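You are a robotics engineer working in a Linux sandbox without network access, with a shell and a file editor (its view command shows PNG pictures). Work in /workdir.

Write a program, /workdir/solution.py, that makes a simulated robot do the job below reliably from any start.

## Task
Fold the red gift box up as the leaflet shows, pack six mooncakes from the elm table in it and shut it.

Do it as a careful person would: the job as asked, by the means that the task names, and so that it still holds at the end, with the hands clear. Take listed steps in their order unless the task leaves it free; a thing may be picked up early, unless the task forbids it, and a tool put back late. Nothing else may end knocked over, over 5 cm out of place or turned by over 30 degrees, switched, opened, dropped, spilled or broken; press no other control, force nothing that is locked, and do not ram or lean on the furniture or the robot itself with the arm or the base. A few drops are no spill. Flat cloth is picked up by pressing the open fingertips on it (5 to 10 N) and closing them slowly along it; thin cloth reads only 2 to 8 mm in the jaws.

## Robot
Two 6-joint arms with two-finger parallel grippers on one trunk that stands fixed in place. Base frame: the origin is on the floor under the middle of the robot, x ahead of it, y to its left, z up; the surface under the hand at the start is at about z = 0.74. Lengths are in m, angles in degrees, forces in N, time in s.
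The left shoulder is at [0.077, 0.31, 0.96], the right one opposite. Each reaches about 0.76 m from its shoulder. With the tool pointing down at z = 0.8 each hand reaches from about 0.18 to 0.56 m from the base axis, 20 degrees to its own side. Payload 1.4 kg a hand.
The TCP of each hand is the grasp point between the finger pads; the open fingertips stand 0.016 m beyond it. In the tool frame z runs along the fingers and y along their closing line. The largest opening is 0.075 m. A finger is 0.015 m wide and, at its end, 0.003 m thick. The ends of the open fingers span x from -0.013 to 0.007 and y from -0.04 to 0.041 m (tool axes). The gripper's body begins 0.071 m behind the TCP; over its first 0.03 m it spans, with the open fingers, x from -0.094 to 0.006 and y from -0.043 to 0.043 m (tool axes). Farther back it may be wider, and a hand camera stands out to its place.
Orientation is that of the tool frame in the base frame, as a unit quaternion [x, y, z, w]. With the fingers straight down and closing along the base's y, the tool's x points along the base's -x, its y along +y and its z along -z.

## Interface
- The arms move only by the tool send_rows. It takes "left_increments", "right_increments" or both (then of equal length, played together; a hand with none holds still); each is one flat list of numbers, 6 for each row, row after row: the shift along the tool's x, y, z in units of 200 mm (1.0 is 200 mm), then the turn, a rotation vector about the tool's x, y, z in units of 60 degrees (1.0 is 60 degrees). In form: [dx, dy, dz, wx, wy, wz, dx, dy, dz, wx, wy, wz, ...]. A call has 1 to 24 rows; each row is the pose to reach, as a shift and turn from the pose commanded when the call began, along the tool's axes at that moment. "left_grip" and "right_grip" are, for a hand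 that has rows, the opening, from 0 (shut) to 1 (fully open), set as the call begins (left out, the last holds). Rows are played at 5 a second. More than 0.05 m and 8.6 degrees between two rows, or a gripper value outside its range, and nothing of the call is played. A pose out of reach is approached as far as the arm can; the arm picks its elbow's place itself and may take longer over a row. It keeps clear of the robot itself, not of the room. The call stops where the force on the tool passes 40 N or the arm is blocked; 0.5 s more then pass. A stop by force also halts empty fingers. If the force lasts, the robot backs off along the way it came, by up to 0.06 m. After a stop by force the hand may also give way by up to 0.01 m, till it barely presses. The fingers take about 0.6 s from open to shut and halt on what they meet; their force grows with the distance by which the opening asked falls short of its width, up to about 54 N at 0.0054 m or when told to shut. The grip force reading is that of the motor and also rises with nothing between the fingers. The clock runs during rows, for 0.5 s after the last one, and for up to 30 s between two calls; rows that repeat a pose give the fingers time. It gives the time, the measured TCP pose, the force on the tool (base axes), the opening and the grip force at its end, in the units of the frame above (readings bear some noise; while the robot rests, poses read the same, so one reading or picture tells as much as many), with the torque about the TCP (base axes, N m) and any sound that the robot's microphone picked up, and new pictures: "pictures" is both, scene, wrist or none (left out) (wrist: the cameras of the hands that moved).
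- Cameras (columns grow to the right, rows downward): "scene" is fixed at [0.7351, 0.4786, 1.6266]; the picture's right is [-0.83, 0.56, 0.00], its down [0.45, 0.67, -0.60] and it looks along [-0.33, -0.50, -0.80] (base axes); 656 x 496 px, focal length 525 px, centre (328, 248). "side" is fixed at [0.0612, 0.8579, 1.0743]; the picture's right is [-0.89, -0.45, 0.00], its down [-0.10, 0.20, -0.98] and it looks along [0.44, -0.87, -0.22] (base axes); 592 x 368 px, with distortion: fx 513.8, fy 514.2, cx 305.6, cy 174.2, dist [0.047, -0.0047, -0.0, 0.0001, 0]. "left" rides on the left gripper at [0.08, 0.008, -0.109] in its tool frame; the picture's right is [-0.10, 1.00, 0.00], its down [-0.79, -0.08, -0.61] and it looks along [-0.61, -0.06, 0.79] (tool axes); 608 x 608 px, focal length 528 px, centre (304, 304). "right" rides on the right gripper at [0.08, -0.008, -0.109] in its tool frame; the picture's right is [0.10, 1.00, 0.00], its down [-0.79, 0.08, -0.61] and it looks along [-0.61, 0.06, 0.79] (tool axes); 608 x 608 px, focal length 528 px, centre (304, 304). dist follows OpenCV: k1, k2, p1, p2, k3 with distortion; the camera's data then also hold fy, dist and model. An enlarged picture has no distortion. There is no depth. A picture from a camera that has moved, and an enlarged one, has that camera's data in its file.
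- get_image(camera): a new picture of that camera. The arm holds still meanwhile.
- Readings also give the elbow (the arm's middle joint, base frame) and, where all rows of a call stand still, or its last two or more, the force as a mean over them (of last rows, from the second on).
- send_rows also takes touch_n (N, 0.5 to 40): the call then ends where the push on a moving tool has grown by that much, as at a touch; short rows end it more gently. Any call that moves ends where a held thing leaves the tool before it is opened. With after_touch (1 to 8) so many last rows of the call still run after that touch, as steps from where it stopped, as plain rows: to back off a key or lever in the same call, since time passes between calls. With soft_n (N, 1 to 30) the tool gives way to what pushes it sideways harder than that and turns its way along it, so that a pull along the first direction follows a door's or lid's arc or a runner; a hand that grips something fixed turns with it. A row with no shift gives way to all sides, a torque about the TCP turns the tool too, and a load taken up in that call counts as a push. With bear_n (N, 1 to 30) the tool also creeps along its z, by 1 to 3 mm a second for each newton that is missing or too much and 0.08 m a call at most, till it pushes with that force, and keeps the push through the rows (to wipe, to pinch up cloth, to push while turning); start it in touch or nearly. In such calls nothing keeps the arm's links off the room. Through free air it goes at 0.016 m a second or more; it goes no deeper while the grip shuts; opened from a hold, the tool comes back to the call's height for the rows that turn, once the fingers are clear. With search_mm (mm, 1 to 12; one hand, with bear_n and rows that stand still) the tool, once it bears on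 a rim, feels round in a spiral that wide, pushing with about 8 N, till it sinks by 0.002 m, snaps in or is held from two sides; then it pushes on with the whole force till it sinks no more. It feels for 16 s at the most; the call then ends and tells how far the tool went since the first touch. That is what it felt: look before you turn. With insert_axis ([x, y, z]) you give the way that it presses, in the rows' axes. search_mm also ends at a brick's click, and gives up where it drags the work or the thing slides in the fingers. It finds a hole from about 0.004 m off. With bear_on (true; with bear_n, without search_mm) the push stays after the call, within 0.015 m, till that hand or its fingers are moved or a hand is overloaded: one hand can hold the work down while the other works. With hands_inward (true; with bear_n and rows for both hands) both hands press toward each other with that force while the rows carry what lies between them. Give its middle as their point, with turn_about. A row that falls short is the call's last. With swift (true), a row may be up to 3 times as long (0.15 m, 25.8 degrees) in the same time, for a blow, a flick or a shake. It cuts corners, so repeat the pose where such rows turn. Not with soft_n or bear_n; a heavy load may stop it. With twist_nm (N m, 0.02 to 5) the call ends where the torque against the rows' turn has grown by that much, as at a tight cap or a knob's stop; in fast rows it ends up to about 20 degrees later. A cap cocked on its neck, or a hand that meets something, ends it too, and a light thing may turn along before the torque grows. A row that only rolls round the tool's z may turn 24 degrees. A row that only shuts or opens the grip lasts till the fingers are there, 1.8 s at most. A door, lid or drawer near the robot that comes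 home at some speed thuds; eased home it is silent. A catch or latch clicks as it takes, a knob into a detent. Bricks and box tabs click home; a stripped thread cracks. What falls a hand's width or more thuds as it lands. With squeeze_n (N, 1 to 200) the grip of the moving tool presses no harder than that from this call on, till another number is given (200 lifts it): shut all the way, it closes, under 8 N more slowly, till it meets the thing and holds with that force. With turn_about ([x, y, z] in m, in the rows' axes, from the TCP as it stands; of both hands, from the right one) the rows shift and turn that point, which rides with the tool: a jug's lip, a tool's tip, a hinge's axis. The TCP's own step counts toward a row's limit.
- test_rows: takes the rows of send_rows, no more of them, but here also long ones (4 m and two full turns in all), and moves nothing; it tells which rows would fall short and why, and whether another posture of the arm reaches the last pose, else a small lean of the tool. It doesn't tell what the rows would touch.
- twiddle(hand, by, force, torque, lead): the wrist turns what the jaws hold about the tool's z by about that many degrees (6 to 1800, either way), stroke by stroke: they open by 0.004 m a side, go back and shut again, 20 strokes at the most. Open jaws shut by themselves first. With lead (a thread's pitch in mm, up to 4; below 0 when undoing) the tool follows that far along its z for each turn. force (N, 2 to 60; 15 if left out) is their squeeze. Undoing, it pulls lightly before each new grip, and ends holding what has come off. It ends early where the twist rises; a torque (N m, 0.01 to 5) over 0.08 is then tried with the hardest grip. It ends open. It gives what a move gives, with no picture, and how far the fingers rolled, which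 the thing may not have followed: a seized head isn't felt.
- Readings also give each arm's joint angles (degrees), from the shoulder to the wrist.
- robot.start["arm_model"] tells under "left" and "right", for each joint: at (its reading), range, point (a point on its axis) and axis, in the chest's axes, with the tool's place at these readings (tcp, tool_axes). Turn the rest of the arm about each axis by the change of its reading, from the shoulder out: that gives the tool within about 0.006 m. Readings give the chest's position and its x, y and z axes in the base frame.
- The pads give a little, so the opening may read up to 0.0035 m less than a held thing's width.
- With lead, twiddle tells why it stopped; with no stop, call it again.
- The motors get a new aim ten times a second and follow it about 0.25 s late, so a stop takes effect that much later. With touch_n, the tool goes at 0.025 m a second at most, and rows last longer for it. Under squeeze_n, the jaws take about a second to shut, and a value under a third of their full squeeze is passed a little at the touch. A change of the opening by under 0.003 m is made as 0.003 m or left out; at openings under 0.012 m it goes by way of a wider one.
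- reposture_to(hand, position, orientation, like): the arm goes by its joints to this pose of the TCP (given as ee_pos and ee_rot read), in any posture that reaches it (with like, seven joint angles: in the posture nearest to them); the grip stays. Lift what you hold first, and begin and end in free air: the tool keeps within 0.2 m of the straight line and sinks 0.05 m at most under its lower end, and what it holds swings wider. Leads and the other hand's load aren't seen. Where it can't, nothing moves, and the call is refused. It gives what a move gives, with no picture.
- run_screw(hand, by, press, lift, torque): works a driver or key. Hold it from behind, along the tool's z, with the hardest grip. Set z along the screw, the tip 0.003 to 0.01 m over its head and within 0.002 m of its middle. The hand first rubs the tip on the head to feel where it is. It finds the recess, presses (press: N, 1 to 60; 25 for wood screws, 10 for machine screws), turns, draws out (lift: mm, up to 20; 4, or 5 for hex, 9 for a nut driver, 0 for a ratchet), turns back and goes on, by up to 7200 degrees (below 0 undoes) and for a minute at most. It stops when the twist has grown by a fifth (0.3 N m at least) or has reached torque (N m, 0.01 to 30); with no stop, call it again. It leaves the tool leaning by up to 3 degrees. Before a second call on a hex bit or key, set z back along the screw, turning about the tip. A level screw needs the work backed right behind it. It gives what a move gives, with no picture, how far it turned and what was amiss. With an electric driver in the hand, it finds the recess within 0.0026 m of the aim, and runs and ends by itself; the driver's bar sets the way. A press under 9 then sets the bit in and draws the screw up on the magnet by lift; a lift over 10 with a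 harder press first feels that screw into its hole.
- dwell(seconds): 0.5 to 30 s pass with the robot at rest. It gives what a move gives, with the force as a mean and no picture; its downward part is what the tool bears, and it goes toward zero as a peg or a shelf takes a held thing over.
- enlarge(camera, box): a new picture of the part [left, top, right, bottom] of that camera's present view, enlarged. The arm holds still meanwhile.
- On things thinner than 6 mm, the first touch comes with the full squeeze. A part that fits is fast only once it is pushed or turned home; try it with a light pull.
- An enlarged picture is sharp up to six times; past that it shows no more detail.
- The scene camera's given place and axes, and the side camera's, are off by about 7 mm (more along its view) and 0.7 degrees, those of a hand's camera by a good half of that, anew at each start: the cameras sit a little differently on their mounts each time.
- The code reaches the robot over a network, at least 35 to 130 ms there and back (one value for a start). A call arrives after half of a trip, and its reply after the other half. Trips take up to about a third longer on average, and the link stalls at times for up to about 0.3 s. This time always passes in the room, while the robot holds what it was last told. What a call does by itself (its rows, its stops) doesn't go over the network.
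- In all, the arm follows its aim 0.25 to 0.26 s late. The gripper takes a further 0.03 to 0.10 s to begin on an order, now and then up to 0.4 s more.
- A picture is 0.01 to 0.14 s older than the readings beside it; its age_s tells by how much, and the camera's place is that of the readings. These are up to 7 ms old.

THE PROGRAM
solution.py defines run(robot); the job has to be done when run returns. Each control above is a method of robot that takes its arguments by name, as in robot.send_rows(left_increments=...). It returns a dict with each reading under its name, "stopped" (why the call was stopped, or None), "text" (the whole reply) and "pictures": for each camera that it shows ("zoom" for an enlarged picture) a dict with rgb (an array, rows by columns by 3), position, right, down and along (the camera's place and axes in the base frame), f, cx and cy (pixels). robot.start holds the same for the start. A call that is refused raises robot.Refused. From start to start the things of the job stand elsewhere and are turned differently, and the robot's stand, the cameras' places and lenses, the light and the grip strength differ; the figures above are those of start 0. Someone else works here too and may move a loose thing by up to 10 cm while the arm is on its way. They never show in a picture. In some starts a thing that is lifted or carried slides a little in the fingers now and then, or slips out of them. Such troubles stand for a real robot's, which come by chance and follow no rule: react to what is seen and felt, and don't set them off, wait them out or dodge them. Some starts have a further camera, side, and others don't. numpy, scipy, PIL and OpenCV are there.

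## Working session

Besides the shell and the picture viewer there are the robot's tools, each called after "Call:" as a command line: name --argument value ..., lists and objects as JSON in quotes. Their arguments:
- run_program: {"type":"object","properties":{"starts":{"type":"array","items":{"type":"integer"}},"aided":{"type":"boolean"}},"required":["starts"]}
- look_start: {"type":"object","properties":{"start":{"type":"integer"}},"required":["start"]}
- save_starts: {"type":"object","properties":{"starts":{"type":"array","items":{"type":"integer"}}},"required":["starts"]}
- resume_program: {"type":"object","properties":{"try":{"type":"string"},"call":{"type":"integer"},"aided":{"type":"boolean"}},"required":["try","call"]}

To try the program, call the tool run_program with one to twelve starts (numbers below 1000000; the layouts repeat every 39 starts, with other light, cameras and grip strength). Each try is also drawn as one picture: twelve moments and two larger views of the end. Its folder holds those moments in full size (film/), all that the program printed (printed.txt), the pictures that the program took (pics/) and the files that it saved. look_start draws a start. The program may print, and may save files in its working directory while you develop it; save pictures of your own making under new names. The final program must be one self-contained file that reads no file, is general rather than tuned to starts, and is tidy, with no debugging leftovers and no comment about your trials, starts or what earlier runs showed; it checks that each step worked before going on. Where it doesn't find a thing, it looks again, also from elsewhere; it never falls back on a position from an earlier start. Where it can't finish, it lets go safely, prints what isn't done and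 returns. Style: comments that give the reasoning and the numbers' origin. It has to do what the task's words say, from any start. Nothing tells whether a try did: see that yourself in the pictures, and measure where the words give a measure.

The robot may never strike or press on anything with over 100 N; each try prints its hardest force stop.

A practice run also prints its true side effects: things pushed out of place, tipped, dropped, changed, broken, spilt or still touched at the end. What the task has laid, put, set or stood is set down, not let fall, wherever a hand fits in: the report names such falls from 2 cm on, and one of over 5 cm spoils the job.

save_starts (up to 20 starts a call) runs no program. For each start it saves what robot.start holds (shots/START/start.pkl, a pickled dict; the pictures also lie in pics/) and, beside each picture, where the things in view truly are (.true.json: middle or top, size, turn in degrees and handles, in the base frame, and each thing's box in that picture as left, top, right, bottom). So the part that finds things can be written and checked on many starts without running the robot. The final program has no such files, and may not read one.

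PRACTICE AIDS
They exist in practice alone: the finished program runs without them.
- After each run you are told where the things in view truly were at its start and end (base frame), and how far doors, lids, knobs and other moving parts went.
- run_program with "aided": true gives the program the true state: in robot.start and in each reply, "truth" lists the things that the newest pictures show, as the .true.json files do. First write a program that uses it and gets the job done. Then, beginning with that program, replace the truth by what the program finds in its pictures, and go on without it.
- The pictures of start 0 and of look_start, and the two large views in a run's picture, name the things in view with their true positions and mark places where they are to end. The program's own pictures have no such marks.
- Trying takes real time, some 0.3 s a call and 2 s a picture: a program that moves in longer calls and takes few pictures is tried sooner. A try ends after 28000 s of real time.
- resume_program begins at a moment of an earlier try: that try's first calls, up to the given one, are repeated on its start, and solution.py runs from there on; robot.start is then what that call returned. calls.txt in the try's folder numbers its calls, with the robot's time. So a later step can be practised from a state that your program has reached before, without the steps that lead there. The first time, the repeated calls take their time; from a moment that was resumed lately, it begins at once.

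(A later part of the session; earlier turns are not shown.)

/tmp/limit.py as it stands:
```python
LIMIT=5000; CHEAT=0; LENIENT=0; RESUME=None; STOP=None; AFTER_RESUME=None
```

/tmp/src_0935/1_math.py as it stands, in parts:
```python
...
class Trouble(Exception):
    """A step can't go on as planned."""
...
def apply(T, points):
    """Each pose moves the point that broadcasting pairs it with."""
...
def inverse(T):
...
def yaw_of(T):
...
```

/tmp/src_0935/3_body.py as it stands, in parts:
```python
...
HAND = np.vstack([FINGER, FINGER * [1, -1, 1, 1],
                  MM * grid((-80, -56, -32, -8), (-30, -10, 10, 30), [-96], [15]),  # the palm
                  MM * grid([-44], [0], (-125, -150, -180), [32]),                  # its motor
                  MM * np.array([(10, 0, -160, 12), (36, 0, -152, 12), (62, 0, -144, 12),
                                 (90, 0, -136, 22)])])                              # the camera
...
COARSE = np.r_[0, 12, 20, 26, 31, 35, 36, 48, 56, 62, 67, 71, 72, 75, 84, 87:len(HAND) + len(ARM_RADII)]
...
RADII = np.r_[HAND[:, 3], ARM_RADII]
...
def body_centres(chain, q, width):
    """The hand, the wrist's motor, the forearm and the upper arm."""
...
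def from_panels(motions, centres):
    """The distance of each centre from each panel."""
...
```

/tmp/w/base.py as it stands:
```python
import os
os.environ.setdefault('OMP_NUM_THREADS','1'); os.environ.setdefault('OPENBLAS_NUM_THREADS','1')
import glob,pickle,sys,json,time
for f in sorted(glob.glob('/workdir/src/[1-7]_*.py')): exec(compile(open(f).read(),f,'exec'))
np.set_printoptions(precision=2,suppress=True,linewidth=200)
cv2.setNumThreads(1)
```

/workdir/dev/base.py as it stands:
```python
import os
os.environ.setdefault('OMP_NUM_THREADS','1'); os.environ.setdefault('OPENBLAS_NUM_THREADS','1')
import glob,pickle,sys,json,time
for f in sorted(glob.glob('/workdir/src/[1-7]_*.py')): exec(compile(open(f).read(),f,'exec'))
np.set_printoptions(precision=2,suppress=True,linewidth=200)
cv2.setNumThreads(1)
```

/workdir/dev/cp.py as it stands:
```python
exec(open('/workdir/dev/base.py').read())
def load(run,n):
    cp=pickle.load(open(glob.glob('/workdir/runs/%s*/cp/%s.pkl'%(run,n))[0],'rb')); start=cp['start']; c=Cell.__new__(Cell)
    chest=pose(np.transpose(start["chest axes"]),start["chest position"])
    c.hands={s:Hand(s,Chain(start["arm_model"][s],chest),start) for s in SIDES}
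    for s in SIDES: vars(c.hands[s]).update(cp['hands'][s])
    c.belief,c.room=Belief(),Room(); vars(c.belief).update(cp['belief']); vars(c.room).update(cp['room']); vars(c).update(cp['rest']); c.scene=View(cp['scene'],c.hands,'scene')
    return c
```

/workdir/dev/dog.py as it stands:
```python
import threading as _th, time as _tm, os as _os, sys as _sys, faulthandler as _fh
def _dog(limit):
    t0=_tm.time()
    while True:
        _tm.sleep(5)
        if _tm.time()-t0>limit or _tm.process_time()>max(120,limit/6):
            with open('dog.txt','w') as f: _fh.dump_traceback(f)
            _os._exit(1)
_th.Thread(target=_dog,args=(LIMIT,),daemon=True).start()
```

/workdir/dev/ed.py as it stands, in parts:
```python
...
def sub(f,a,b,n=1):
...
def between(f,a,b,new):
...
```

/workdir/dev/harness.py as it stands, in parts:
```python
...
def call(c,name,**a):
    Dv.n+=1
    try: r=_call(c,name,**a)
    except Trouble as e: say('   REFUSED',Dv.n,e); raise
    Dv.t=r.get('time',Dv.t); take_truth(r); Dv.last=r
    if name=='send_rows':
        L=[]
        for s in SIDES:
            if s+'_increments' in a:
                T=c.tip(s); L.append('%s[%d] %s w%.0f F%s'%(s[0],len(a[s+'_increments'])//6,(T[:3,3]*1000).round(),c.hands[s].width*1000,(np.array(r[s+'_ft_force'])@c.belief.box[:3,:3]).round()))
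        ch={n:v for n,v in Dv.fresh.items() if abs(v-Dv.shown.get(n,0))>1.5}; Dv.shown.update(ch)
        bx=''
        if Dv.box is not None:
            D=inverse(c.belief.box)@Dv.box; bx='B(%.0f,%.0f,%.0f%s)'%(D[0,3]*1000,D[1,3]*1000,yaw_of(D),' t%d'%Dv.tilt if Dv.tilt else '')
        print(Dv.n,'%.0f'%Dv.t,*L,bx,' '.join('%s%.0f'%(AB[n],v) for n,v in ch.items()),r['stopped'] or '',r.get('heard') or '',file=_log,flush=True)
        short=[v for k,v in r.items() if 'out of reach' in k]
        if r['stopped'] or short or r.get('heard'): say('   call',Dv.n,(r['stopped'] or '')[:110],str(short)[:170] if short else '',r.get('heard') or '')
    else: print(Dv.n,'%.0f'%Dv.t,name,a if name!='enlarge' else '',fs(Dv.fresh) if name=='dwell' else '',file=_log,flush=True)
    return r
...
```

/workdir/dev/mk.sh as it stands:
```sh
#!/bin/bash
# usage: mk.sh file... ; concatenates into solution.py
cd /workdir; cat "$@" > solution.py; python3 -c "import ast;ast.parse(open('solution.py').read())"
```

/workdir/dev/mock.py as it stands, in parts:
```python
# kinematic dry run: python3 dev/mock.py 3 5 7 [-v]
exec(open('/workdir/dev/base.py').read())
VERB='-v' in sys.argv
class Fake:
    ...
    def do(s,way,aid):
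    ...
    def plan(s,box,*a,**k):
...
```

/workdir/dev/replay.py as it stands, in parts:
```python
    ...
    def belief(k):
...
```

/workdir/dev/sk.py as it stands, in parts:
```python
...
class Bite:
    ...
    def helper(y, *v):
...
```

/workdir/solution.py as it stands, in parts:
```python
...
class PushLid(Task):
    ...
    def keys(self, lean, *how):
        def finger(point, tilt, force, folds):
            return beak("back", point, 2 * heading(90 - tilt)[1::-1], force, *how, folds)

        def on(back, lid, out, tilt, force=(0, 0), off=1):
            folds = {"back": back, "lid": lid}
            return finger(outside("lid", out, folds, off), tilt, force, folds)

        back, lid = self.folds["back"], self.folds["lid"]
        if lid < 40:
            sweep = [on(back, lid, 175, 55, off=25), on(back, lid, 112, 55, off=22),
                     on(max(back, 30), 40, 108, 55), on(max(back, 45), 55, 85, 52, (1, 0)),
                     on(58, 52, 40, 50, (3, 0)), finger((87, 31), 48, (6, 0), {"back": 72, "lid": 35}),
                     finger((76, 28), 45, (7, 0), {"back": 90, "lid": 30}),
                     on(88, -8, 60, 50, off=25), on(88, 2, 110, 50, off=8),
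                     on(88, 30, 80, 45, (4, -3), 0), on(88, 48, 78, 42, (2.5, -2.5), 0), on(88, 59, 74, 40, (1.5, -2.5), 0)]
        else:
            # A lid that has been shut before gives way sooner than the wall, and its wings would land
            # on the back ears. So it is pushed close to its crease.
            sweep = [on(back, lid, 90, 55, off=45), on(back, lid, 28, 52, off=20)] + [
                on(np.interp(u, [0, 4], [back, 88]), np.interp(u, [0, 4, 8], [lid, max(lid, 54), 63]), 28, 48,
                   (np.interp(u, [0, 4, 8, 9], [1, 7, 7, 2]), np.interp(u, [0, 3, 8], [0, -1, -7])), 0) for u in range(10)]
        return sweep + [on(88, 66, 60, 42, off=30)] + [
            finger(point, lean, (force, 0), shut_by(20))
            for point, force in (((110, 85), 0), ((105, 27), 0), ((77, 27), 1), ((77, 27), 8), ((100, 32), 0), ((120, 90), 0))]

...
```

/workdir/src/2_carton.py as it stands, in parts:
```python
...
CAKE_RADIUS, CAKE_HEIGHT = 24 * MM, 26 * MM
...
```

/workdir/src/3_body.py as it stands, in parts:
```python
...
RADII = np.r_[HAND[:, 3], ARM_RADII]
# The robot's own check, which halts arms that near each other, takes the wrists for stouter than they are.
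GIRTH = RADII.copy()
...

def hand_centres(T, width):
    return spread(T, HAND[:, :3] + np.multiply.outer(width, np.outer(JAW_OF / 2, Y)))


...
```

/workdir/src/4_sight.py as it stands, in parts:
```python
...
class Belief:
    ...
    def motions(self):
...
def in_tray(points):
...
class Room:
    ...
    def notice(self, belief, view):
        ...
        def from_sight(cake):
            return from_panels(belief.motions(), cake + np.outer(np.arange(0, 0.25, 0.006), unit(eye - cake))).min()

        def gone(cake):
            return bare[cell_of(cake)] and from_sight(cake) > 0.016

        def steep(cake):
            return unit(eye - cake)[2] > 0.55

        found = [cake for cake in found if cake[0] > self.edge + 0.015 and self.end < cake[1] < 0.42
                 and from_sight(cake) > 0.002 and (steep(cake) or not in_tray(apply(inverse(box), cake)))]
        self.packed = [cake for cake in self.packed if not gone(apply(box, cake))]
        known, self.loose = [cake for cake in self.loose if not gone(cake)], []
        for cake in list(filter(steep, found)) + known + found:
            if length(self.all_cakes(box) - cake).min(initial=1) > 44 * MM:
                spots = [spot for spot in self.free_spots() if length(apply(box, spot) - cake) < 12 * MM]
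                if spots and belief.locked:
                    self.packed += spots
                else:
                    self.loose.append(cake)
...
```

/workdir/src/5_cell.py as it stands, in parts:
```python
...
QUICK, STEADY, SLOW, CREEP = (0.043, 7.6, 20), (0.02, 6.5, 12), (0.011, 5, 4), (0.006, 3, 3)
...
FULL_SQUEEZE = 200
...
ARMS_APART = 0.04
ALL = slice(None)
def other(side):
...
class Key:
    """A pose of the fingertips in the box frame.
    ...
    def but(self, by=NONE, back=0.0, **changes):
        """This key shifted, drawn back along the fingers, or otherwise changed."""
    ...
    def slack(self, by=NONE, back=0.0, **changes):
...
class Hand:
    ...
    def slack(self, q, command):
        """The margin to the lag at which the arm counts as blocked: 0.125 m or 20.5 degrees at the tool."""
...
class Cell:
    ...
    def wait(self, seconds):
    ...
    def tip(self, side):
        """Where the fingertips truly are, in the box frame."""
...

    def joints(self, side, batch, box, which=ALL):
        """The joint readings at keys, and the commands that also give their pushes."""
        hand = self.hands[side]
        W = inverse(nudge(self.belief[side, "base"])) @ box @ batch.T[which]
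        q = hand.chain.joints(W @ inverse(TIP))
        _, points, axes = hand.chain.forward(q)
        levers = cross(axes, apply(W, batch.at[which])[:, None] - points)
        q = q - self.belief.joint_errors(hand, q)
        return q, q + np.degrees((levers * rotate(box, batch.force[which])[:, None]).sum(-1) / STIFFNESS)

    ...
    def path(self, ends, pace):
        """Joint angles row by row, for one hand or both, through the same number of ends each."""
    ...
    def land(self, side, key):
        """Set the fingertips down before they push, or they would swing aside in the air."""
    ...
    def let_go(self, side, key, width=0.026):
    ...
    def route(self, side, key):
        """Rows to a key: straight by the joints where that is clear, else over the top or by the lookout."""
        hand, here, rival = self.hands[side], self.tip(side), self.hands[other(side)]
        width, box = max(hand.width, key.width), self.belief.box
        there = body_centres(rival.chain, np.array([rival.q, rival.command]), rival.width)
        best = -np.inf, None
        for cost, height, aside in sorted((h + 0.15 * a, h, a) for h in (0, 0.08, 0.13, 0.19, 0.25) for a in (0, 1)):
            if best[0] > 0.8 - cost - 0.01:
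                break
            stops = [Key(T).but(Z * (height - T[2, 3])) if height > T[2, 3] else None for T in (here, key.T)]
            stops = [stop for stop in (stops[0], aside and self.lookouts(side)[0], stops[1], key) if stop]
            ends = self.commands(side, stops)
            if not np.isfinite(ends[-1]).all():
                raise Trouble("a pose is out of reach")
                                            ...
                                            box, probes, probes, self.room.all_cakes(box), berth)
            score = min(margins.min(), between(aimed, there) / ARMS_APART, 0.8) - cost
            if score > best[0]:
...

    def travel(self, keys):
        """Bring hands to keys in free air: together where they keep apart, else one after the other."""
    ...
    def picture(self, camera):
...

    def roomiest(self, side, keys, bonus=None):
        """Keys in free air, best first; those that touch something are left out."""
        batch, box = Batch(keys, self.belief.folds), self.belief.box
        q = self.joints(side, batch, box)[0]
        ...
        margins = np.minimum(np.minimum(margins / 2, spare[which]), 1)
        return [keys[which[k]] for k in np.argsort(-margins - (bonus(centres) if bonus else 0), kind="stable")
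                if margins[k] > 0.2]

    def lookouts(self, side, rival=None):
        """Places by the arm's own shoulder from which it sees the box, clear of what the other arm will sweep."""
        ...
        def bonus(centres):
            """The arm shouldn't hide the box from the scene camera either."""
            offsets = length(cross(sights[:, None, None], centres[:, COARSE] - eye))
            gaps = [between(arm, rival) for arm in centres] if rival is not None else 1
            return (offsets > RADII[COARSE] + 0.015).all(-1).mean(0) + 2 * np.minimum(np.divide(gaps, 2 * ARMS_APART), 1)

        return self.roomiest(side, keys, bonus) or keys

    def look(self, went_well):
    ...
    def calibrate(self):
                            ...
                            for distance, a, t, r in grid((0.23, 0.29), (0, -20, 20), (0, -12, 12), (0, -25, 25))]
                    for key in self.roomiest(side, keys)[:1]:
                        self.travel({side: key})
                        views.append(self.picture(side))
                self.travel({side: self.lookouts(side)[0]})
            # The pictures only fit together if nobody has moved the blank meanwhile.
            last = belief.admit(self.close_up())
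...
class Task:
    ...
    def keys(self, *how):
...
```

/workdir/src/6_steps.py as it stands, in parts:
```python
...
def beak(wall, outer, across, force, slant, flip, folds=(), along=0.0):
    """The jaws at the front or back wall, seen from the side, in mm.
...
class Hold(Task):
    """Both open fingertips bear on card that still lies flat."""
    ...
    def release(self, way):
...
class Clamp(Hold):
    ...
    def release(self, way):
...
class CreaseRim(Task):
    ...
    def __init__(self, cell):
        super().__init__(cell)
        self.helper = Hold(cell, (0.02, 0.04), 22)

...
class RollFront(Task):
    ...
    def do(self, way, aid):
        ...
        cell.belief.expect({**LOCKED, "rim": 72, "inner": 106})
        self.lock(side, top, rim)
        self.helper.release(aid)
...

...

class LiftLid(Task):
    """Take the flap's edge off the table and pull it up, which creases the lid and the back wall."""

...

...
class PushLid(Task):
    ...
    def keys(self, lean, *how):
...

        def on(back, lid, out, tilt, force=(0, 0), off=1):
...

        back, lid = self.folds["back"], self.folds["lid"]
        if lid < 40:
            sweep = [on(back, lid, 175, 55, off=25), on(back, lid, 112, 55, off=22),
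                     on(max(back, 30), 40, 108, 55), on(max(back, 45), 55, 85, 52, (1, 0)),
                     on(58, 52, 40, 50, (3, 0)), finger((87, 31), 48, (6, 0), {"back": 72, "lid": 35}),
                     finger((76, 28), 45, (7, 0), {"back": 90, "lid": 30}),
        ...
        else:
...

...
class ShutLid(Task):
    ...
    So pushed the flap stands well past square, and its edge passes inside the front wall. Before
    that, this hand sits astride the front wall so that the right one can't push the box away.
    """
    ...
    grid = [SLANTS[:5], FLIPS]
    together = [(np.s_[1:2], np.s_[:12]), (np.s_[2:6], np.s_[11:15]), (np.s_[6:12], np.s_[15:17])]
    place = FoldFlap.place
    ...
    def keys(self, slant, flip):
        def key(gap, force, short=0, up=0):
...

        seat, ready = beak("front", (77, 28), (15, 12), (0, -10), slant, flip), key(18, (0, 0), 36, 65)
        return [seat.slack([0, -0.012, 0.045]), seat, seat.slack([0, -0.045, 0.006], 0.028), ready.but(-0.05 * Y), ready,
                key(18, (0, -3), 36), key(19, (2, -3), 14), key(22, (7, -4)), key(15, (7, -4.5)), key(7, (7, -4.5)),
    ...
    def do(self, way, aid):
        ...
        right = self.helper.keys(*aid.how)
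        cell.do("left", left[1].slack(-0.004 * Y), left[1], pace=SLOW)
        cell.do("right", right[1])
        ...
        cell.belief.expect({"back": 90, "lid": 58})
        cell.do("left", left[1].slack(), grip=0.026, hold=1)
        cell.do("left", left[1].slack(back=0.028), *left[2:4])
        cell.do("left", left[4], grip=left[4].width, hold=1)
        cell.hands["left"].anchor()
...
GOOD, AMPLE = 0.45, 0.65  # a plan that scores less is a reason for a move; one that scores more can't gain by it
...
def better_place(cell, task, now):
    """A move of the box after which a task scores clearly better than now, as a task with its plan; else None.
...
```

```bash
cd /workdir; cp -r src /tmp/src_1020; cat > /tmp/e5.py <<'EOF'
import sys; sys.path.insert(0,'/workdir/dev'); from ed import *
# girth
between(3,"# The robot's own check, which halts","def hand_centres",'''# The robot's own check, which halts arms that near each other, takes them for stouter than they are:
# the fingers' roots, the wrist, and the forearm toward the elbow.
GIRTH = RADII.copy()
GIRTH[:len(HAND) - 7] += 0.009 * (HAND[:-7, 2] < -0.05)
GIRTH[len(HAND) + np.r_[-5, 2:9]] = 0.06, 0.06, 0.065, 0.045, 0.055, 0.075, 0.09, 0.09


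''')
# calibrate
sub(5,'''                    for key in self.roomiest(side, keys)[:1]:
                        self.travel({side: key})
                        views.append(self.picture(side))
                self.travel({side: self.lookouts(side)[0]})
''','''                    for key in self.roomiest(side, keys, rival=self.standing(other(side)))[:1]:
                        with contextlib.suppress(Trouble):
                            self.travel({side: key})
                        views.append(self.picture(side))
                self.travel({side: self.lookouts(side)[0]})
''')
sub(5,'''    def roomiest(self, side, keys, bonus=None):
        """Keys in free air, best first; those that touch something are left out."""
''','''    def roomiest(self, side, keys, bonus=None, rival=None):
        """Keys in free air, best first, and clear of the other arm if they can be; none touches a thing."""
''')
sub(5,'''        return [keys[which[k]] for k in np.argsort(-margins - (bonus(centres) if bonus else 0), kind="stable")
                if margins[k] > 0.2]
''','''        gaps = [between(arm, rival) for arm in centres] if rival is not None else 1
        worth = margins + np.minimum(np.divide(gaps, ARMS_APART), 2) + (bonus(centres) if bonus else 0)
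        return [keys[which[k]] for k in np.argsort(-worth, kind="stable") if margins[k] > 0.2]
''')
sub(5,'''            gaps = [between(arm, rival) for arm in centres] if rival is not None else 1
            return (offsets > RADII[COARSE] + 0.015).all(-1).mean(0) + 2 * np.minimum(np.divide(gaps, 2 * ARMS_APART), 1)

        return self.roomiest(side, keys, bonus) or keys
''','''            return (offsets > RADII[COARSE] + 0.015).all(-1).mean(0)

        return self.roomiest(side, keys, bonus, rival) or keys
''')
sub(5,'''    def joints(self, side, batch, box, which=ALL):''','''    def standing(self, side):
        """An arm's balls as the robot checks them: where it is, and where it has been told to be."""
        hand = self.hands[side]
        return body_centres(hand.chain, np.array([hand.q, hand.command]), hand.width)

    def joints(self, side, batch, box, which=ALL):''')
sub(5,'''        hand, here, rival = self.hands[side], self.tip(side), self.hands[other(side)]
        width, box = max(hand.width, key.width), self.belief.box
        there = body_centres(rival.chain, np.array([rival.q, rival.command]), rival.width)
''','''        hand, here, rival = self.hands[side], self.tip(side), self.standing(other(side))
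        width, box = max(hand.width, key.width), self.belief.box
''')
sub(5,"between(aimed, there)","between(aimed, rival)")
# phantom
sub(4,'''        found = [cake for cake in found if cake[0] > self.edge + 0.015 and self.end < cake[1] < 0.42
                 and from_sight(cake) > 0.002 and (steep(cake) or not in_tray(apply(inverse(box), cake)))]
''','''        def fits(cake):
            if in_tray(apply(inverse(box), cake)):
                return steep(cake)
            return from_panels(belief.motions(), cake - np.outer([0, 0.012], Z)).min() > 0.7 * CAKE_RADIUS

        found = [cake for cake in found if cake[0] > self.edge + 0.015 and self.end < cake[1] < 0.42
                 and from_sight(cake) > 0.002 and fits(cake)]
''')
# lock
between(6,"        self.lock(side, top, rim)","class LiftLid",'''        for squeeze in (17, 25, 34):
            if cell.clicks < 2:
                self.lock(side, keys[-1], top, squeeze)
        cell.let_go(side, top)
        if cell.clicks < 2:
            # The tabs may be in the slots' mouths by now, and then a press on the rim sends them home.
            cell.do(side, rim.slack(0.012 * Z), grip=0, hold=2)
            cell.land(side, rim)
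            cell.wait(1)
            cell.do(side, rim.slack(), rim.slack(0.03 * Z))
        self.helper.release(aid)
        if cell.clicks < 2:
            raise Trouble("the tabs haven't clicked")

    def lock(self, side, low, top, squeeze):
        """Squeezed flat, the inner wall has its tabs over their slots; a push from higher up drags them in.

        For that the outer pad has to slide, so the squeeze is eased first.
        """
        cell, free = self.cell, {"grip": 0.014, "squeeze_n": FULL_SQUEEZE, "hold": 3}
        cell.do(side, low, pace=SLOW, hold=1)
        cell.do(side, low, grip=0, squeeze_n=squeeze, hold=12)
        cell.do(side, low, **free)
        if cell.clicks >= 2:
            return
        cell.do(side, top.slack(), pace=SLOW, hold=1)
        cell.do(side, top.slack(), grip=0, squeeze_n=squeeze, hold=9)
        cell.do(side, top.slack(), grip=0, squeeze_n=10, hold=3)
        for force in (6, 12, 18, 23):
            if cell.clicks < 2 and cell.tip(side)[2, 3] > 0.015:
                cell.do(side, top.but(force=-force * Z), pace=(0.004, 3, 3), hold=3)
        # Opened while it still pushes, the hand would hit the floor.
        here = Key(cell.tip(side))
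        cell.do(side, here, hold=1)
        cell.do(side, here, **free)


''')
# seat
sub(6,'''    that, this hand sits astride the front wall so that the right one can't push the box away.''','''    that, this hand bears on the front wall's outer edge so that the right one can't push the box away.''')
sub(6,'''seat, ready = beak("front", (77, 28), (15, 12), (0, -10), slant, flip), key(18, (0, 0), 36, 65)
        return [seat.slack([0, -0.012, 0.045]), seat, seat.slack([0, -0.045, 0.006], 0.028), ready''','''seat, ready = beak("front", (76, 36), (7, 7.5), (0, -8), slant, flip), key(18, (0, 0), 36, 65)
        return [seat.slack([0, -0.012, 0.04]), seat, seat.slack([0, -0.04, 0.004], 0.022), ready''')
sub(6,'''cell.do("left", left[1].slack(-0.004 * Y), left[1], pace=SLOW)''','''cell.do("left", left[1].slack(back=0.006), left[1].slack(-0.002 * Z), left[1], pace=SLOW)''')
sub(6,'''        cell.do("left", left[1].slack(), grip=0.026, hold=1)
        cell.do("left", left[1].slack(back=0.028), *left[2:4])
''','''        cell.do("left", left[1].slack(), left[1].slack(back=0.022), *left[2:4])
''')
sub(6,'''        if lid < 40:
            sweep = [on(back, lid, 175, 55, off=25), on(back, lid, 112, 55, off=22),
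''','''        if lid < 40:
            behind = np.interp(back + lid, [30, 60], [0, 28])  # a lid that stands high may still be sinking back
            sweep = [on(back, lid, 175, 55, off=25 + behind), on(back, lid, 112, 55, off=22 + behind),
''')
EOF
python3 /tmp/e5.py; cat dev/ed.py; sed -i "s/w%.0f F%s'%(s\[0\]/w%.1f F%s'%(s[0]/" dev/harness.py; sed -i "s/c.hands\[s\].width\*1000,(np.array(r\[s+'_ft_force'\])@c.belief.box\[:3,:3\]).round()))/c.hands[s].width*1000,(np.array(r[s+'_ft_force'])@c.belief.box[:3,:3]).round()))/" dev/harness.py; cat dev/seg.py; python3 dev/mock.py 32 19 -v | cut -c1-170
```

```text
import glob
def sub(f,a,b,n=1):
    f=glob.glob('/workdir/src/%s*'%f)[0] if len(str(f))==1 else f
    s=open(f).read(); assert s.count(a)==n,(f,s.count(a),a); open(f,'w').write(s.replace(a,b))
def between(f,a,b,new):
    "replace from the start of a up to (not including) b"
    f=glob.glob('/workdir/src/%s*'%f)[0] if len(str(f))==1 else f
    s=open(f).read(); assert s.count(a)==1,(f,s.count(a),a); i=s.index(a); j=s.index(b,i+1) if b else len(s); open(f,'w').write(s[:i]+new+s[j:])
# seg.py RUN TASKREGEX nth from to : lines of a task, compact
import sys,re
def seg(run,task,nth=0,lo=0,hi=99,width=130):
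    L=open('/workdir/runs/%s/calls.log'%run).read().split('\n')
    idx=[i for i,l in enumerate(L) if re.match('## +'+task+'@',l)]
    if len(idx)<=nth: return
    i=idx[nth]; out=[]; print(run[-3:],L[i][3:].split('[real')[0])
    for l in L[i+1:]:
        if re.match('## +look',l): out.append(re.sub(r' t=.*\) (fr)',r' \1',l)[3:]); break
        if l.startswith('##') or 'get_image' in l or 'enlarge' in l: continue
        l=re.sub(r'stopped in row (\d+) \((.)\w+ hand\): the (held|force|arm).*',r'STOP\1\2 \3',l)
        l=re.sub(r'\.(?=[ \]])','',l); l=re.sub(r'\[ +','[',l); l=re.sub(r' +',' ',l); l=re.sub(r'^(\d+) \d+ ',r'\1 ',l).replace('-0 ','0 ').replace('-0]','0]').replace("{'seconds': ","").replace('-0,','0,').replace('-0)','0)')
        l=re.sub(r'([lr])\[\d+\] ',r'\1',l)
        out.append(l)
    for l in out[lo:hi]: print('  ',l[:width])
if __name__=='__main__':
    a=sys.argv; 
    for run in a[1].split(','): seg(run if '_' in run else a[1].split('_')[0]+'_start'+run,a[2],*map(int,a[3:]))
== 32 box [0.422, 0.037] 181.0 edge 0.27 end -0.44 leaflet x 0.69 6 cakes
  RaiseSides              0.60 right ((30, 30), 74, -0.03, 30, -1) 0.90 ((-0.045, 35, 90, 0), np.float64(0.9)) t=3 cpu=0.4 
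  Carry                   1.05 left (('side', 1), 0, 0, 1) 1.05 None t=52 cpu=1.4 -> [0.42 0.03] 164
  ('side', 1)             0.93 right (0, 35, -1) 0.93 None t=65 cpu=1.5 
  Carry                   1.04 left (('side', 1), 0, 0, 1) 1.04 None t=90 cpu=2.3 -> [0.42 0.03] 172
  ('side', -1)            0.89 left (-0.045, 35, -1) 0.89 None t=103 cpu=2.4 
  Carry                   1.05 left (('side', 1), 0, 0, 1) 1.05 None t=134 cpu=3.5 -> [0.42 0.03] 180
  ('back ear', 1)         0.75 right (147, 0, 1, 34) 0.75 ((-0.135, 0, 150, 0), np.float64(1.05)) t=147 cpu=3.6 
  Carry                   1.05 left (('side', 1), 0, 0, 1) 1.05 None t=180 cpu=4.7 -> [0.39 0.03] 172
  ('back ear', -1)        0.89 right (147, 0, 1, 0) 0.89 ((-0.135, 0, 240, 0), np.float64(1.05)) t=193 cpu=4.9 
  ('front ear', 1)        0.93 left (147, 0, -1, 18) 0.93 ((0.16, 0, 180, 0), np.float64(1.05)) t=229 cpu=5.1 
  ('front ear', -1)       0.91 left (147, 12, -1, 0) 0.91 ((0.19, 0, 180, 0), np.float64(1.04)) t=265 cpu=5.3 
  CreaseRim               0.55 left (12, -0.018, 30, -1) 1.02 ((0.04, 0, 180, 0), np.float64(1.03)) t=297 cpu=5.5 
  RollFront               0.51 left (20, -1) 0.93 ((0.058, 42, 270, 0), np.float64(0.88)) t=354 cpu=5.7 
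  LiftLid                 0.52 right (14, 0, -30, 1) 0.52 ((0.02, 30, 60, 0), np.float64(0.94)) t=418 cpu=5.9 
  Carry                   1.03 left ('front', 0, 0, -1) 1.03 None t=457 cpu=8.4 -> [0.42 0.06] 148
  ('wing', -1)            0.45 right (65, 1, 0, 0) 0.45 ((0, -1, 0), np.float64(1.03)) t=470 cpu=8.6 
  Carry                   1.03 left ('front', 0, 0, -1) 1.03 None t=503 cpu=9.9 -> [0.42 0.06] 156
  ('wing', 1)             0.54 right (45, -1, 50, 0) 0.54 ((20, -1, 0), np.float64(0.98)) t=516 cpu=10.1 
  Carry                   1.04 left ('front', 0, 0, -1) 1.04 None t=550 cpu=11.1 -> [0.42 0.06] 172
  flap                    0.87 right (10, 0, -20, 1) 0.87 ((0, -1, 0), np.float64(1.04)) t=563 cpu=11.3 
  cake 1                  1.02 left (18, 240) 1.06 ((18, 150), np.float64(1.02)) t=594 cpu=13.0 (array([0.5 , 0.29]), array([0.47, 0.02]), 'high 0.064')
  cake 2                  0.87 left (30, 180) 1.02 ((30, 240), np.float64(0.87)) t=614 cpu=15.0 (array([0.64, 0.14]), array([0.48, 0.07]), 'high 0.064')
  cake 3                  1.03 left (18, 270) 1.03 ((18, 195), np.float64(1.06)) t=634 cpu=16.9 (array([0.35, 0.27]), array([0.42, 0.03]), 'high 0.064')
  cake 4                  0.97 right (18, 135) 1.05 ((18, 225), np.float64(1.02)) t=655 cpu=18.9 (array([ 0.49, -0.3 ]), array([0.42, 0.08]), 'high 0.130')
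  cake 5                  0.78 right (30, 195) 1.03 ((30, 165), np.float64(0.78)) t=678 cpu=20.8 (array([ 0.64, -0.2 ]), array([0.36, 0.03]), 'high 0.140')
  cake 6                  0.77 right (18, 105) 1.04 ((18, 225), np.float64(0.77)) t=700 cpu=22.9 (array([ 0.41, -0.31]), array([0.37, 0.09]), 'high 0.125')
  ShutLid                 0.46 left (35, -1) 0.90 ((55, 0, 1), np.float64(1.04)) t=724 cpu=23.4 
  PressLid                1.04 left (0, 240) 1.04 None t=777 cpu=23.6 
   RaiseSides Carry sN Carry sF Carry beN Carry beF feN feF CreaseRim RollFront LiftLid Carry wF Carry wN Carry flap c1 c2 c3 c4 c5 c6 ShutLid PressLid
   sim 794 s, 334 calls, 127 pics, cpu 24
== 19 box [0.465, 0.111] 160.0 edge 0.23 end -0.43 leaflet x 0.68 6 cakes
  Drag                    1.01 left (-0.05, 0, 5, 225, 0) 1.02 ((0.2, 0, 5, 225, 0), np.float64(1.01)) t=3 cpu=3.7 -> [0.38 0.07] 168
  RaiseSides              0.68 left ((38, 22), 74, -0.03, -30, 1) 0.68 ((0.045, 35, 270, 0), np.float64(0.84)) t=15 cpu=4.0 
  ('side', 1)             0.93 right (0, 35, -1) 0.93 None t=66 cpu=4.1 
  ('side', -1)            0.47 left (0, 35, -1) 0.47 None t=93 cpu=4.3 
  Carry                   1.03 left (('side', 1), 0, 0, 1) 1.03 None t=124 cpu=5.7 -> [0.42 0.09] 188
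  ('back ear', 1)         0.85 right (147, 0, 1, 34) 0.85 ((-0.135, 0, 150, 0), np.float64(1.05)) t=137 cpu=5.9 
  Carry                   1.03 left (('side', 1), 0, 0, 1) 1.03 None t=170 cpu=7.6 -> [0.36 0.09] 180
  ('back ear', -1)        0.55 right (147, 12, 1, 0) 0.55 ((-0.135, 0, 240, 0), np.float64(1.03)) t=182 cpu=7.8 
  ('front ear', 1)        0.56 left (147, 24, -1, 34) 0.56 ((0.22, 0, 180, 0), np.float64(1.05)) t=217 cpu=7.9 
  ('front ear', -1)       1.04 left (147, 0, -1, 0) 1.04 ((0.16, 0, 180, 0), np.float64(1.05)) t=251 cpu=8.1 
  CreaseRim               0.47 left (12, 0.018, 30, -1) 0.76 ((0.04, 0, 150, 0), np.float64(1.03)) t=284 cpu=8.3 
  RollFront               0.49 left (0, -1) 0.73 ((0.058, 42, 270, 0), np.float64(0.88)) t=342 cpu=8.5 
  Carry                   1.05 left ('front', 0, 0, -1) 1.05 None t=403 cpu=9.7 -> [0.42 0.09] 172
  LiftLid                 0.68 right (14, -0.04, -30, 1) 1.03 ((0.02, 30, 90, 0), np.float64(0.87)) t=416 cpu=9.9 
  Carry                   1.03 left ('front', 0, 0, -1) 1.03 None t=456 cpu=12.7 -> [0.42 0.06] 148
  ('wing', -1)            0.45 right (65, 1, 0, 0) 0.45 ((0, -1, 0), np.float64(1.03)) t=469 cpu=12.9 
  Carry                   1.03 left ('front', 0, 0, -1) 1.03 None t=501 cpu=14.3 -> [0.42 0.06] 156
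  ('wing', 1)             0.54 right (45, -1, 50, 0) 0.54 ((20, -1, 0), np.float64(0.98)) t=512 cpu=14.5 
  Carry                   1.04 left ('front', 0, 0, -1) 1.04 None t=545 cpu=15.8 -> [0.42 0.06] 172
  flap                    0.87 right (10, 0, -20, 1) 0.87 ((0, -1, 0), np.float64(1.04)) t=558 cpu=15.9 
  cake 1                  1.03 left (30, 180) 1.03 ((30, 150), np.float64(1.05)) t=589 cpu=17.7 (array([0.65, 0.26]), array([0.47, 0.02]), 'high 0.064')
  cake 2                  0.81 left (8, 195) 1.05 ((8, 60), np.float64(0.81)) t=608 cpu=19.7 (array([0.43, 0.35]), array([0.48, 0.07]), 'high 0.064')
  cake 3                  1.01 right (18, 195) 1.05 ((18, 195), np.float64(1.05)) t=631 cpu=21.6 (array([ 0.55, -0.23]), array([0.42, 0.03]), 'high 0.146')
  cake 4                  0.81 left (0, 135) 0.81 ((0, 60), np.float64(0.9)) t=650 cpu=23.5 (array([0.26, 0.29]), array([0.42, 0.08]), 'high 0.064')
  cake 5                  1.03 right (18, 285) 1.03 ((18, 210), np.float64(1.03)) t=669 cpu=25.4 (array([ 0.36, -0.23]), array([0.36, 0.03]), 'high 0.180')
  cake 6                  0.77 right (18, 150) 1.04 ((18, 225), np.float64(0.77)) t=688 cpu=27.3 (array([ 0.45, -0.27]), array([0.37, 0.09]), 'high 0.134')
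  ShutLid                 0.45 left (35, -1) 0.90 ((55, 0, 1), np.float64(1.03)) t=711 cpu=27.8 
  PressLid                1.04 left (0, 240) 1.04 None t=764 cpu=27.9 
   Drag RaiseSides sN sF Carry beN Carry beF feN feF CreaseRim RollFront Carry LiftLid Carry wF Carry wN Carry flap c1 c2 c3 c4 c5 c6 ShutLid PressLid
   sim 781 s, 332 calls, 127 pics, cpu 28
```

```bash
cd /workdir; python3 /tmp/m1.py | cut -c1-75 | grep -v "k[4-8]"; cat > /tmp/m2.py <<'EOF'
exec(open('/workdir/dev/cp.py').read())
for run,n,T in [('099_start87',38,RaiseSides),('099_start92',38,RaiseSides),('099_start94',20,RaiseSides),('099_start91',144,CreaseRim),('099_start92',236,RollFront),('099_start87',547,ShutLid),('099_start87',572,ShutLid),('099_start91',517,ShutLid)]:
    c=load(run,n); c.tried.clear(); t=T(c); s,w,a=t.plan(c.belief.box); print(run,n,t.name,round(s,2),w.side,w.how,round(w.score,2),a.how,round(a.score,2))
    if s<GOOD:
        m=better_place(c,t,s); print('   ->',m and (m[0].goal[:2,3],yaw_of(m[0].goal)%360,t.plan(m[0].goal)[0]))
EOF
python3 /tmp/m2.py; (python3 dev/mock.py 24 25 26 28 > /tmp/mA.txt &) ; python3 dev/mock.py 29 31 33 37 > /tmp/mB.txt; sleep 15; cat /tmp/mA.txt /tmp/mB.txt
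```

```text
099_start87 38 | cmd-true arm7-mot2:3 arm8-arm3:8 arm7-arm3:8 arm8-mot2:12 
099_start92 38 | cmd-true arm8-arm3:3 arm7-mot2:4 arm7-arm3:5 arm8-mot2:13 
099_start92 50 | cmd-true arm7-mot2:-9 arm8-arm3:-8 arm7-arm3:-8 arm8-mot2:
099_start94 20 | cmd-true arm7-arm3:4 arm7-mot2:7 arm8-arm3:11 arm6-mot2:21
099_start94 32 | cmd-true arm7-mot2:21 arm7-arm3:21 arm8-arm3:30 arm6-mot2:
91 144 k2 | cmd-true fing71-fing33:8 fing71-fing34:9 fing70-fing32:10 fing7
91 144 k3 | cmd-true fing71-palm79:24 fing70-palm83:27 fing71-fing33:27 fin
91 158 k2 | cmd-true fing71-fing33:9 fing71-fing34:10 fing70-fing32:11 fing
91 158 k3 | cmd-true fing71-palm79:25 fing70-palm83:27 fing71-fing33:27 fin
91 186 k2 | cmd-true fing70-fing71:14 fing69-fing71:14 fing71-fing71:17 fin
91 186 k3 | cmd-true fing69-fing71:14 fing70-fing71:15 fing68-fing71:16 fin
099_start87 38 RaiseSides 0.71 left ((38, 22), 74, 0.03, -30, 1) 0.78 (0.045, 35, 270, 0) 0.71
099_start92 38 RaiseSides 0.7 left ((38, 22), 74, 0.03, -30, 1) 0.7 (0.02, 35, 270, 0) 0.81
099_start94 20 RaiseSides 0.67 right ((38, 22), 74, -0.03, 30, -1) 0.9 (-0.045, 35, 90, 0) 0.91
099_start91 144 CreaseRim 0.28 left (12, -0.018, 30, -1) 1.02 (0.04, 0, 180, 0) 1.03
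   -> None
099_start92 236 RollFront 0.49 left (0, -1) 1.03 (0.058, 42, 270, 0) 0.88
099_start87 547 ShutLid 0.34 left (0, -1) 1.03 (55, -35, 1) 0.85
   -> None
099_start87 572 ShutLid 0.33 left (0, -1) 1.03 (55, -35, 1) 0.85
   -> (array([0.42, 0.11]), np.float64(169.4224038736142), np.float64(0.38106274476835783))
099_start91 517 ShutLid 0.18 left (35, -1) 0.91 (55, 0, 1) 1.04
   -> (array([0.39, 0.09]), np.float64(187.99999942168776), np.float64(0.3277415531329009))
== 24 box [0.481, -0.014] 181.0 edge 0.30 end -0.53 leaflet x 0.71 6 cakes
   Drag RaiseSides Carry sN Carry sF Carry beN beF feN feF CreaseRim Carry RollFront Carry LiftLid Carry wF Carry wN Carry flap c1 c2 c3 c4 c5 MoveCake c6 ShutLid PressLid
   sim 848 s, 354 calls, 138 pics, cpu 36
== 25 box [0.469, 0.035] 146.0 edge 0.26 end -0.47 leaflet x 0.69 6 cakes
   RaiseSides sN sF Carry beN beF Carry feN feF CreaseRim Carry RollFront LiftLid Carry wF Carry wN Carry flap c1 c2 c3 c4 c5 c6 ShutLid PressLid
   sim 790 s, 326 calls, 123 pics, cpu 25
== 26 box [0.404, -0.036] 175.0 edge 0.26 end -0.53 leaflet x 0.69 6 cakes
   RaiseSides Carry sN sF Carry beN beF feN feF CreaseRim Carry RollFront LiftLid Carry wF:0.4 Carry wN Carry flap c1 c2 c3 c4 c5 MoveCake c6 ShutLid PressLid
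   sim 809 s, 334 calls, 126 pics, cpu 29
== 29 box [0.413, -0.005] 156.0 edge 0.26 end -0.51 leaflet x 0.69 6 cakes
   RaiseSides sN Carry sF Carry beN beF Carry feN feF CreaseRim RollFront LiftLid Carry wF:0.4 Carry wN Carry flap c1 c2 c3 c4 c5 c6 ShutLid PressLid
   sim 788 s, 326 calls, 123 pics, cpu 23
== 31 box [0.428, 0.052] 197.0 edge 0.25 end -0.48 leaflet x 0.63 6 cakes
   RaiseSides sN sF beN Carry beF feN feF CreaseRim RollFront LiftLid Carry wF:0.4 Carry wN Carry flap c1 c2 c3 c4 c5 c6 ShutLid PressLid
   sim 764 s, 313 calls, 115 pics, cpu 26
== 33 box [0.413, -0.03] 152.0 edge 0.22 end -0.52 leaflet x 0.68 6 cakes
   RaiseSides sN Carry sF Carry beN beF feN feF Carry CreaseRim Carry RollFront Carry LiftLid Carry wF Carry wN Carry flap c1 c2 c3 c4 c5 c6 ShutLid PressLid
   sim 820 s, 342 calls, 131 pics, cpu 30
== 37 box [0.417, 0.031] 203.0 edge 0.21 end -0.52 leaflet x 0.59 6 cakes
   RaiseSides sN sF beN Carry beF feN feF CreaseRim RollFront Carry LiftLid Carry wF Carry wN Carry flap c1 c2 c3 c4 c5 c6 ShutLid PressLid
   sim 774 s, 321 calls, 119 pics, cpu 28
```

```bash
cd /workdir; cat > /tmp/e6.py <<'EOF'
import sys; sys.path.insert(0,'/workdir/dev'); from ed import *
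sub(6,"Hold(cell, (0.02, 0.04), 22)","Hold(cell, (0.025, 0.046), 22)")
sub(6,"together = [(np.s_[1:2], np.s_[:12]), (np.s_[2:6], np.s_[11:15]), (np.s_[6:12], np.s_[15:17])]",
"together = [(np.s_[1:2], np.s_[:12]), (np.s_[2:6], np.s_[11:12]), (np.s_[5:6], np.s_[12:15]), (np.s_[6:12], np.s_[15:17])]")
EOF
python3 /tmp/e6.py; cat >> /tmp/m2.py <<'EOF'
    if T is ShutLid:
        print('    ',[round(between(w.swept[o],a.swept[i])*1000) for o,i in t.together], t.helper.keys(*a.how).__len__())
        G=np.array([[between(x,y) for y in a.swept] for x in w.swept])*1000; print(G[1].round()); print(G[2:6,11].round())
EOF
python3 /tmp/m2.py
```

```text
099_start87 38 RaiseSides 0.71 left ((38, 22), 74, 0.03, -30, 1) 0.78 (0.045, 35, 270, 0) 0.71
099_start92 38 RaiseSides 0.7 left ((38, 22), 74, 0.03, -30, 1) 0.7 (0.02, 35, 270, 0) 0.81
099_start94 20 RaiseSides 0.67 right ((38, 22), 74, -0.03, 30, -1) 0.9 (-0.045, 35, 90, 0) 0.91
099_start91 144 CreaseRim 0.42 left (12, -0.018, 30, -1) 1.02 (0.046, 0, 180, 0) 1.04
   -> None
099_start92 236 RollFront 0.49 left (0, -1) 1.03 (0.058, 42, 270, 0) 0.88
099_start87 547 ShutLid 0.34 left (0, -1) 1.03 (55, -35, 1) 0.85
   -> None
     [80, 14, 24, 21] 19
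[347. 287. 226. 167. 140. 125. 108. 181. 179. 112.  90.  80. 110. 177. 165. 134. 113. 160. 188.]
[130.  78.  35.  14.]
099_start87 572 ShutLid 0.33 left (0, -1) 1.03 (55, -35, 1) 0.85
   -> (array([0.42, 0.11]), np.float64(169.4224038736142), np.float64(0.38106274476835783))
     [81, 13, 23, 21] 19
[302. 258. 188. 156. 140. 122. 105. 182. 179. 113.  91.  81. 111. 177. 165. 133. 111. 159. 188.]
[131.  78.  35.  13.]
099_start91 517 ShutLid 0.18 left (35, -1) 0.91 (55, 0, 1) 1.04
   -> (array([0.39, 0.09]), np.float64(187.99999942168776), np.float64(0.3277415531329009))
     [76, 7, 30, 16] 19
[339. 281. 219. 160. 136. 124. 108. 175. 168. 106.  86.  76. 104. 171. 162. 131. 113. 156. 181.]
[127.  71.  28.   7.]
```

```bash
cd /workdir; cat > /tmp/e7.py <<'EOF'
import sys; sys.path.insert(0,'/workdir/dev'); from ed import *
sub(6,"on(88, 48, 78, 42, (2.5, -2.5), 0), on(88, 59, 74, 40, (1.5, -2.5), 0)]","on(88, 48, 73, 42, (2.7, -2.7), 0), on(88, 60, 65, 42, (1.8, -3), 0)]")
sub(6,"on(88, 66, 60, 42, off=30)","on(88, 66, 52, 42, off=30)")
EOF
python3 /tmp/e7.py; python3 /tmp/m2.py | tail -14 | grep -v "^\["; cat dev/b.sh; dev/b.sh 5000; python3 -c "import ast;ast.parse(open('solution.py').read())"
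```

```text
099_start92 236 RollFront 0.49 left (0, -1) 1.03 (0.058, 42, 270, 0) 0.88
099_start87 547 ShutLid 0.53 left (0, -1) 1.03 (55, -35, 1) 0.85
     [85, 23, 32, 21] 19
099_start87 572 ShutLid 0.53 left (0, -1) 1.03 (55, -35, 1) 0.85
     [86, 22, 31, 21] 19
099_start91 517 ShutLid 0.39 left (35, -1) 0.91 (55, 0, 1) 1.04
   -> None
     [81, 18, 37, 16] 19
#!/bin/bash
# dev build: b.sh LIMIT [python assignments...]   e.g. b.sh 3000 'CHEAT=1' 'RESUME="/workdir/runs/x/cp/50.pkl"' 'STOP=lambda s,d:d.steps>=2'
cd /workdir; { echo "LIMIT=$1; CHEAT=0; LENIENT=0; RESUME=None; STOP=None; AFTER_RESUME=None"; shift; for a in "$@"; do echo "$a"; done; } > /tmp/limit.py
dev/mk.sh src/[1-7]_*.py /tmp/limit.py dev/dog.py dev/harness.py
```

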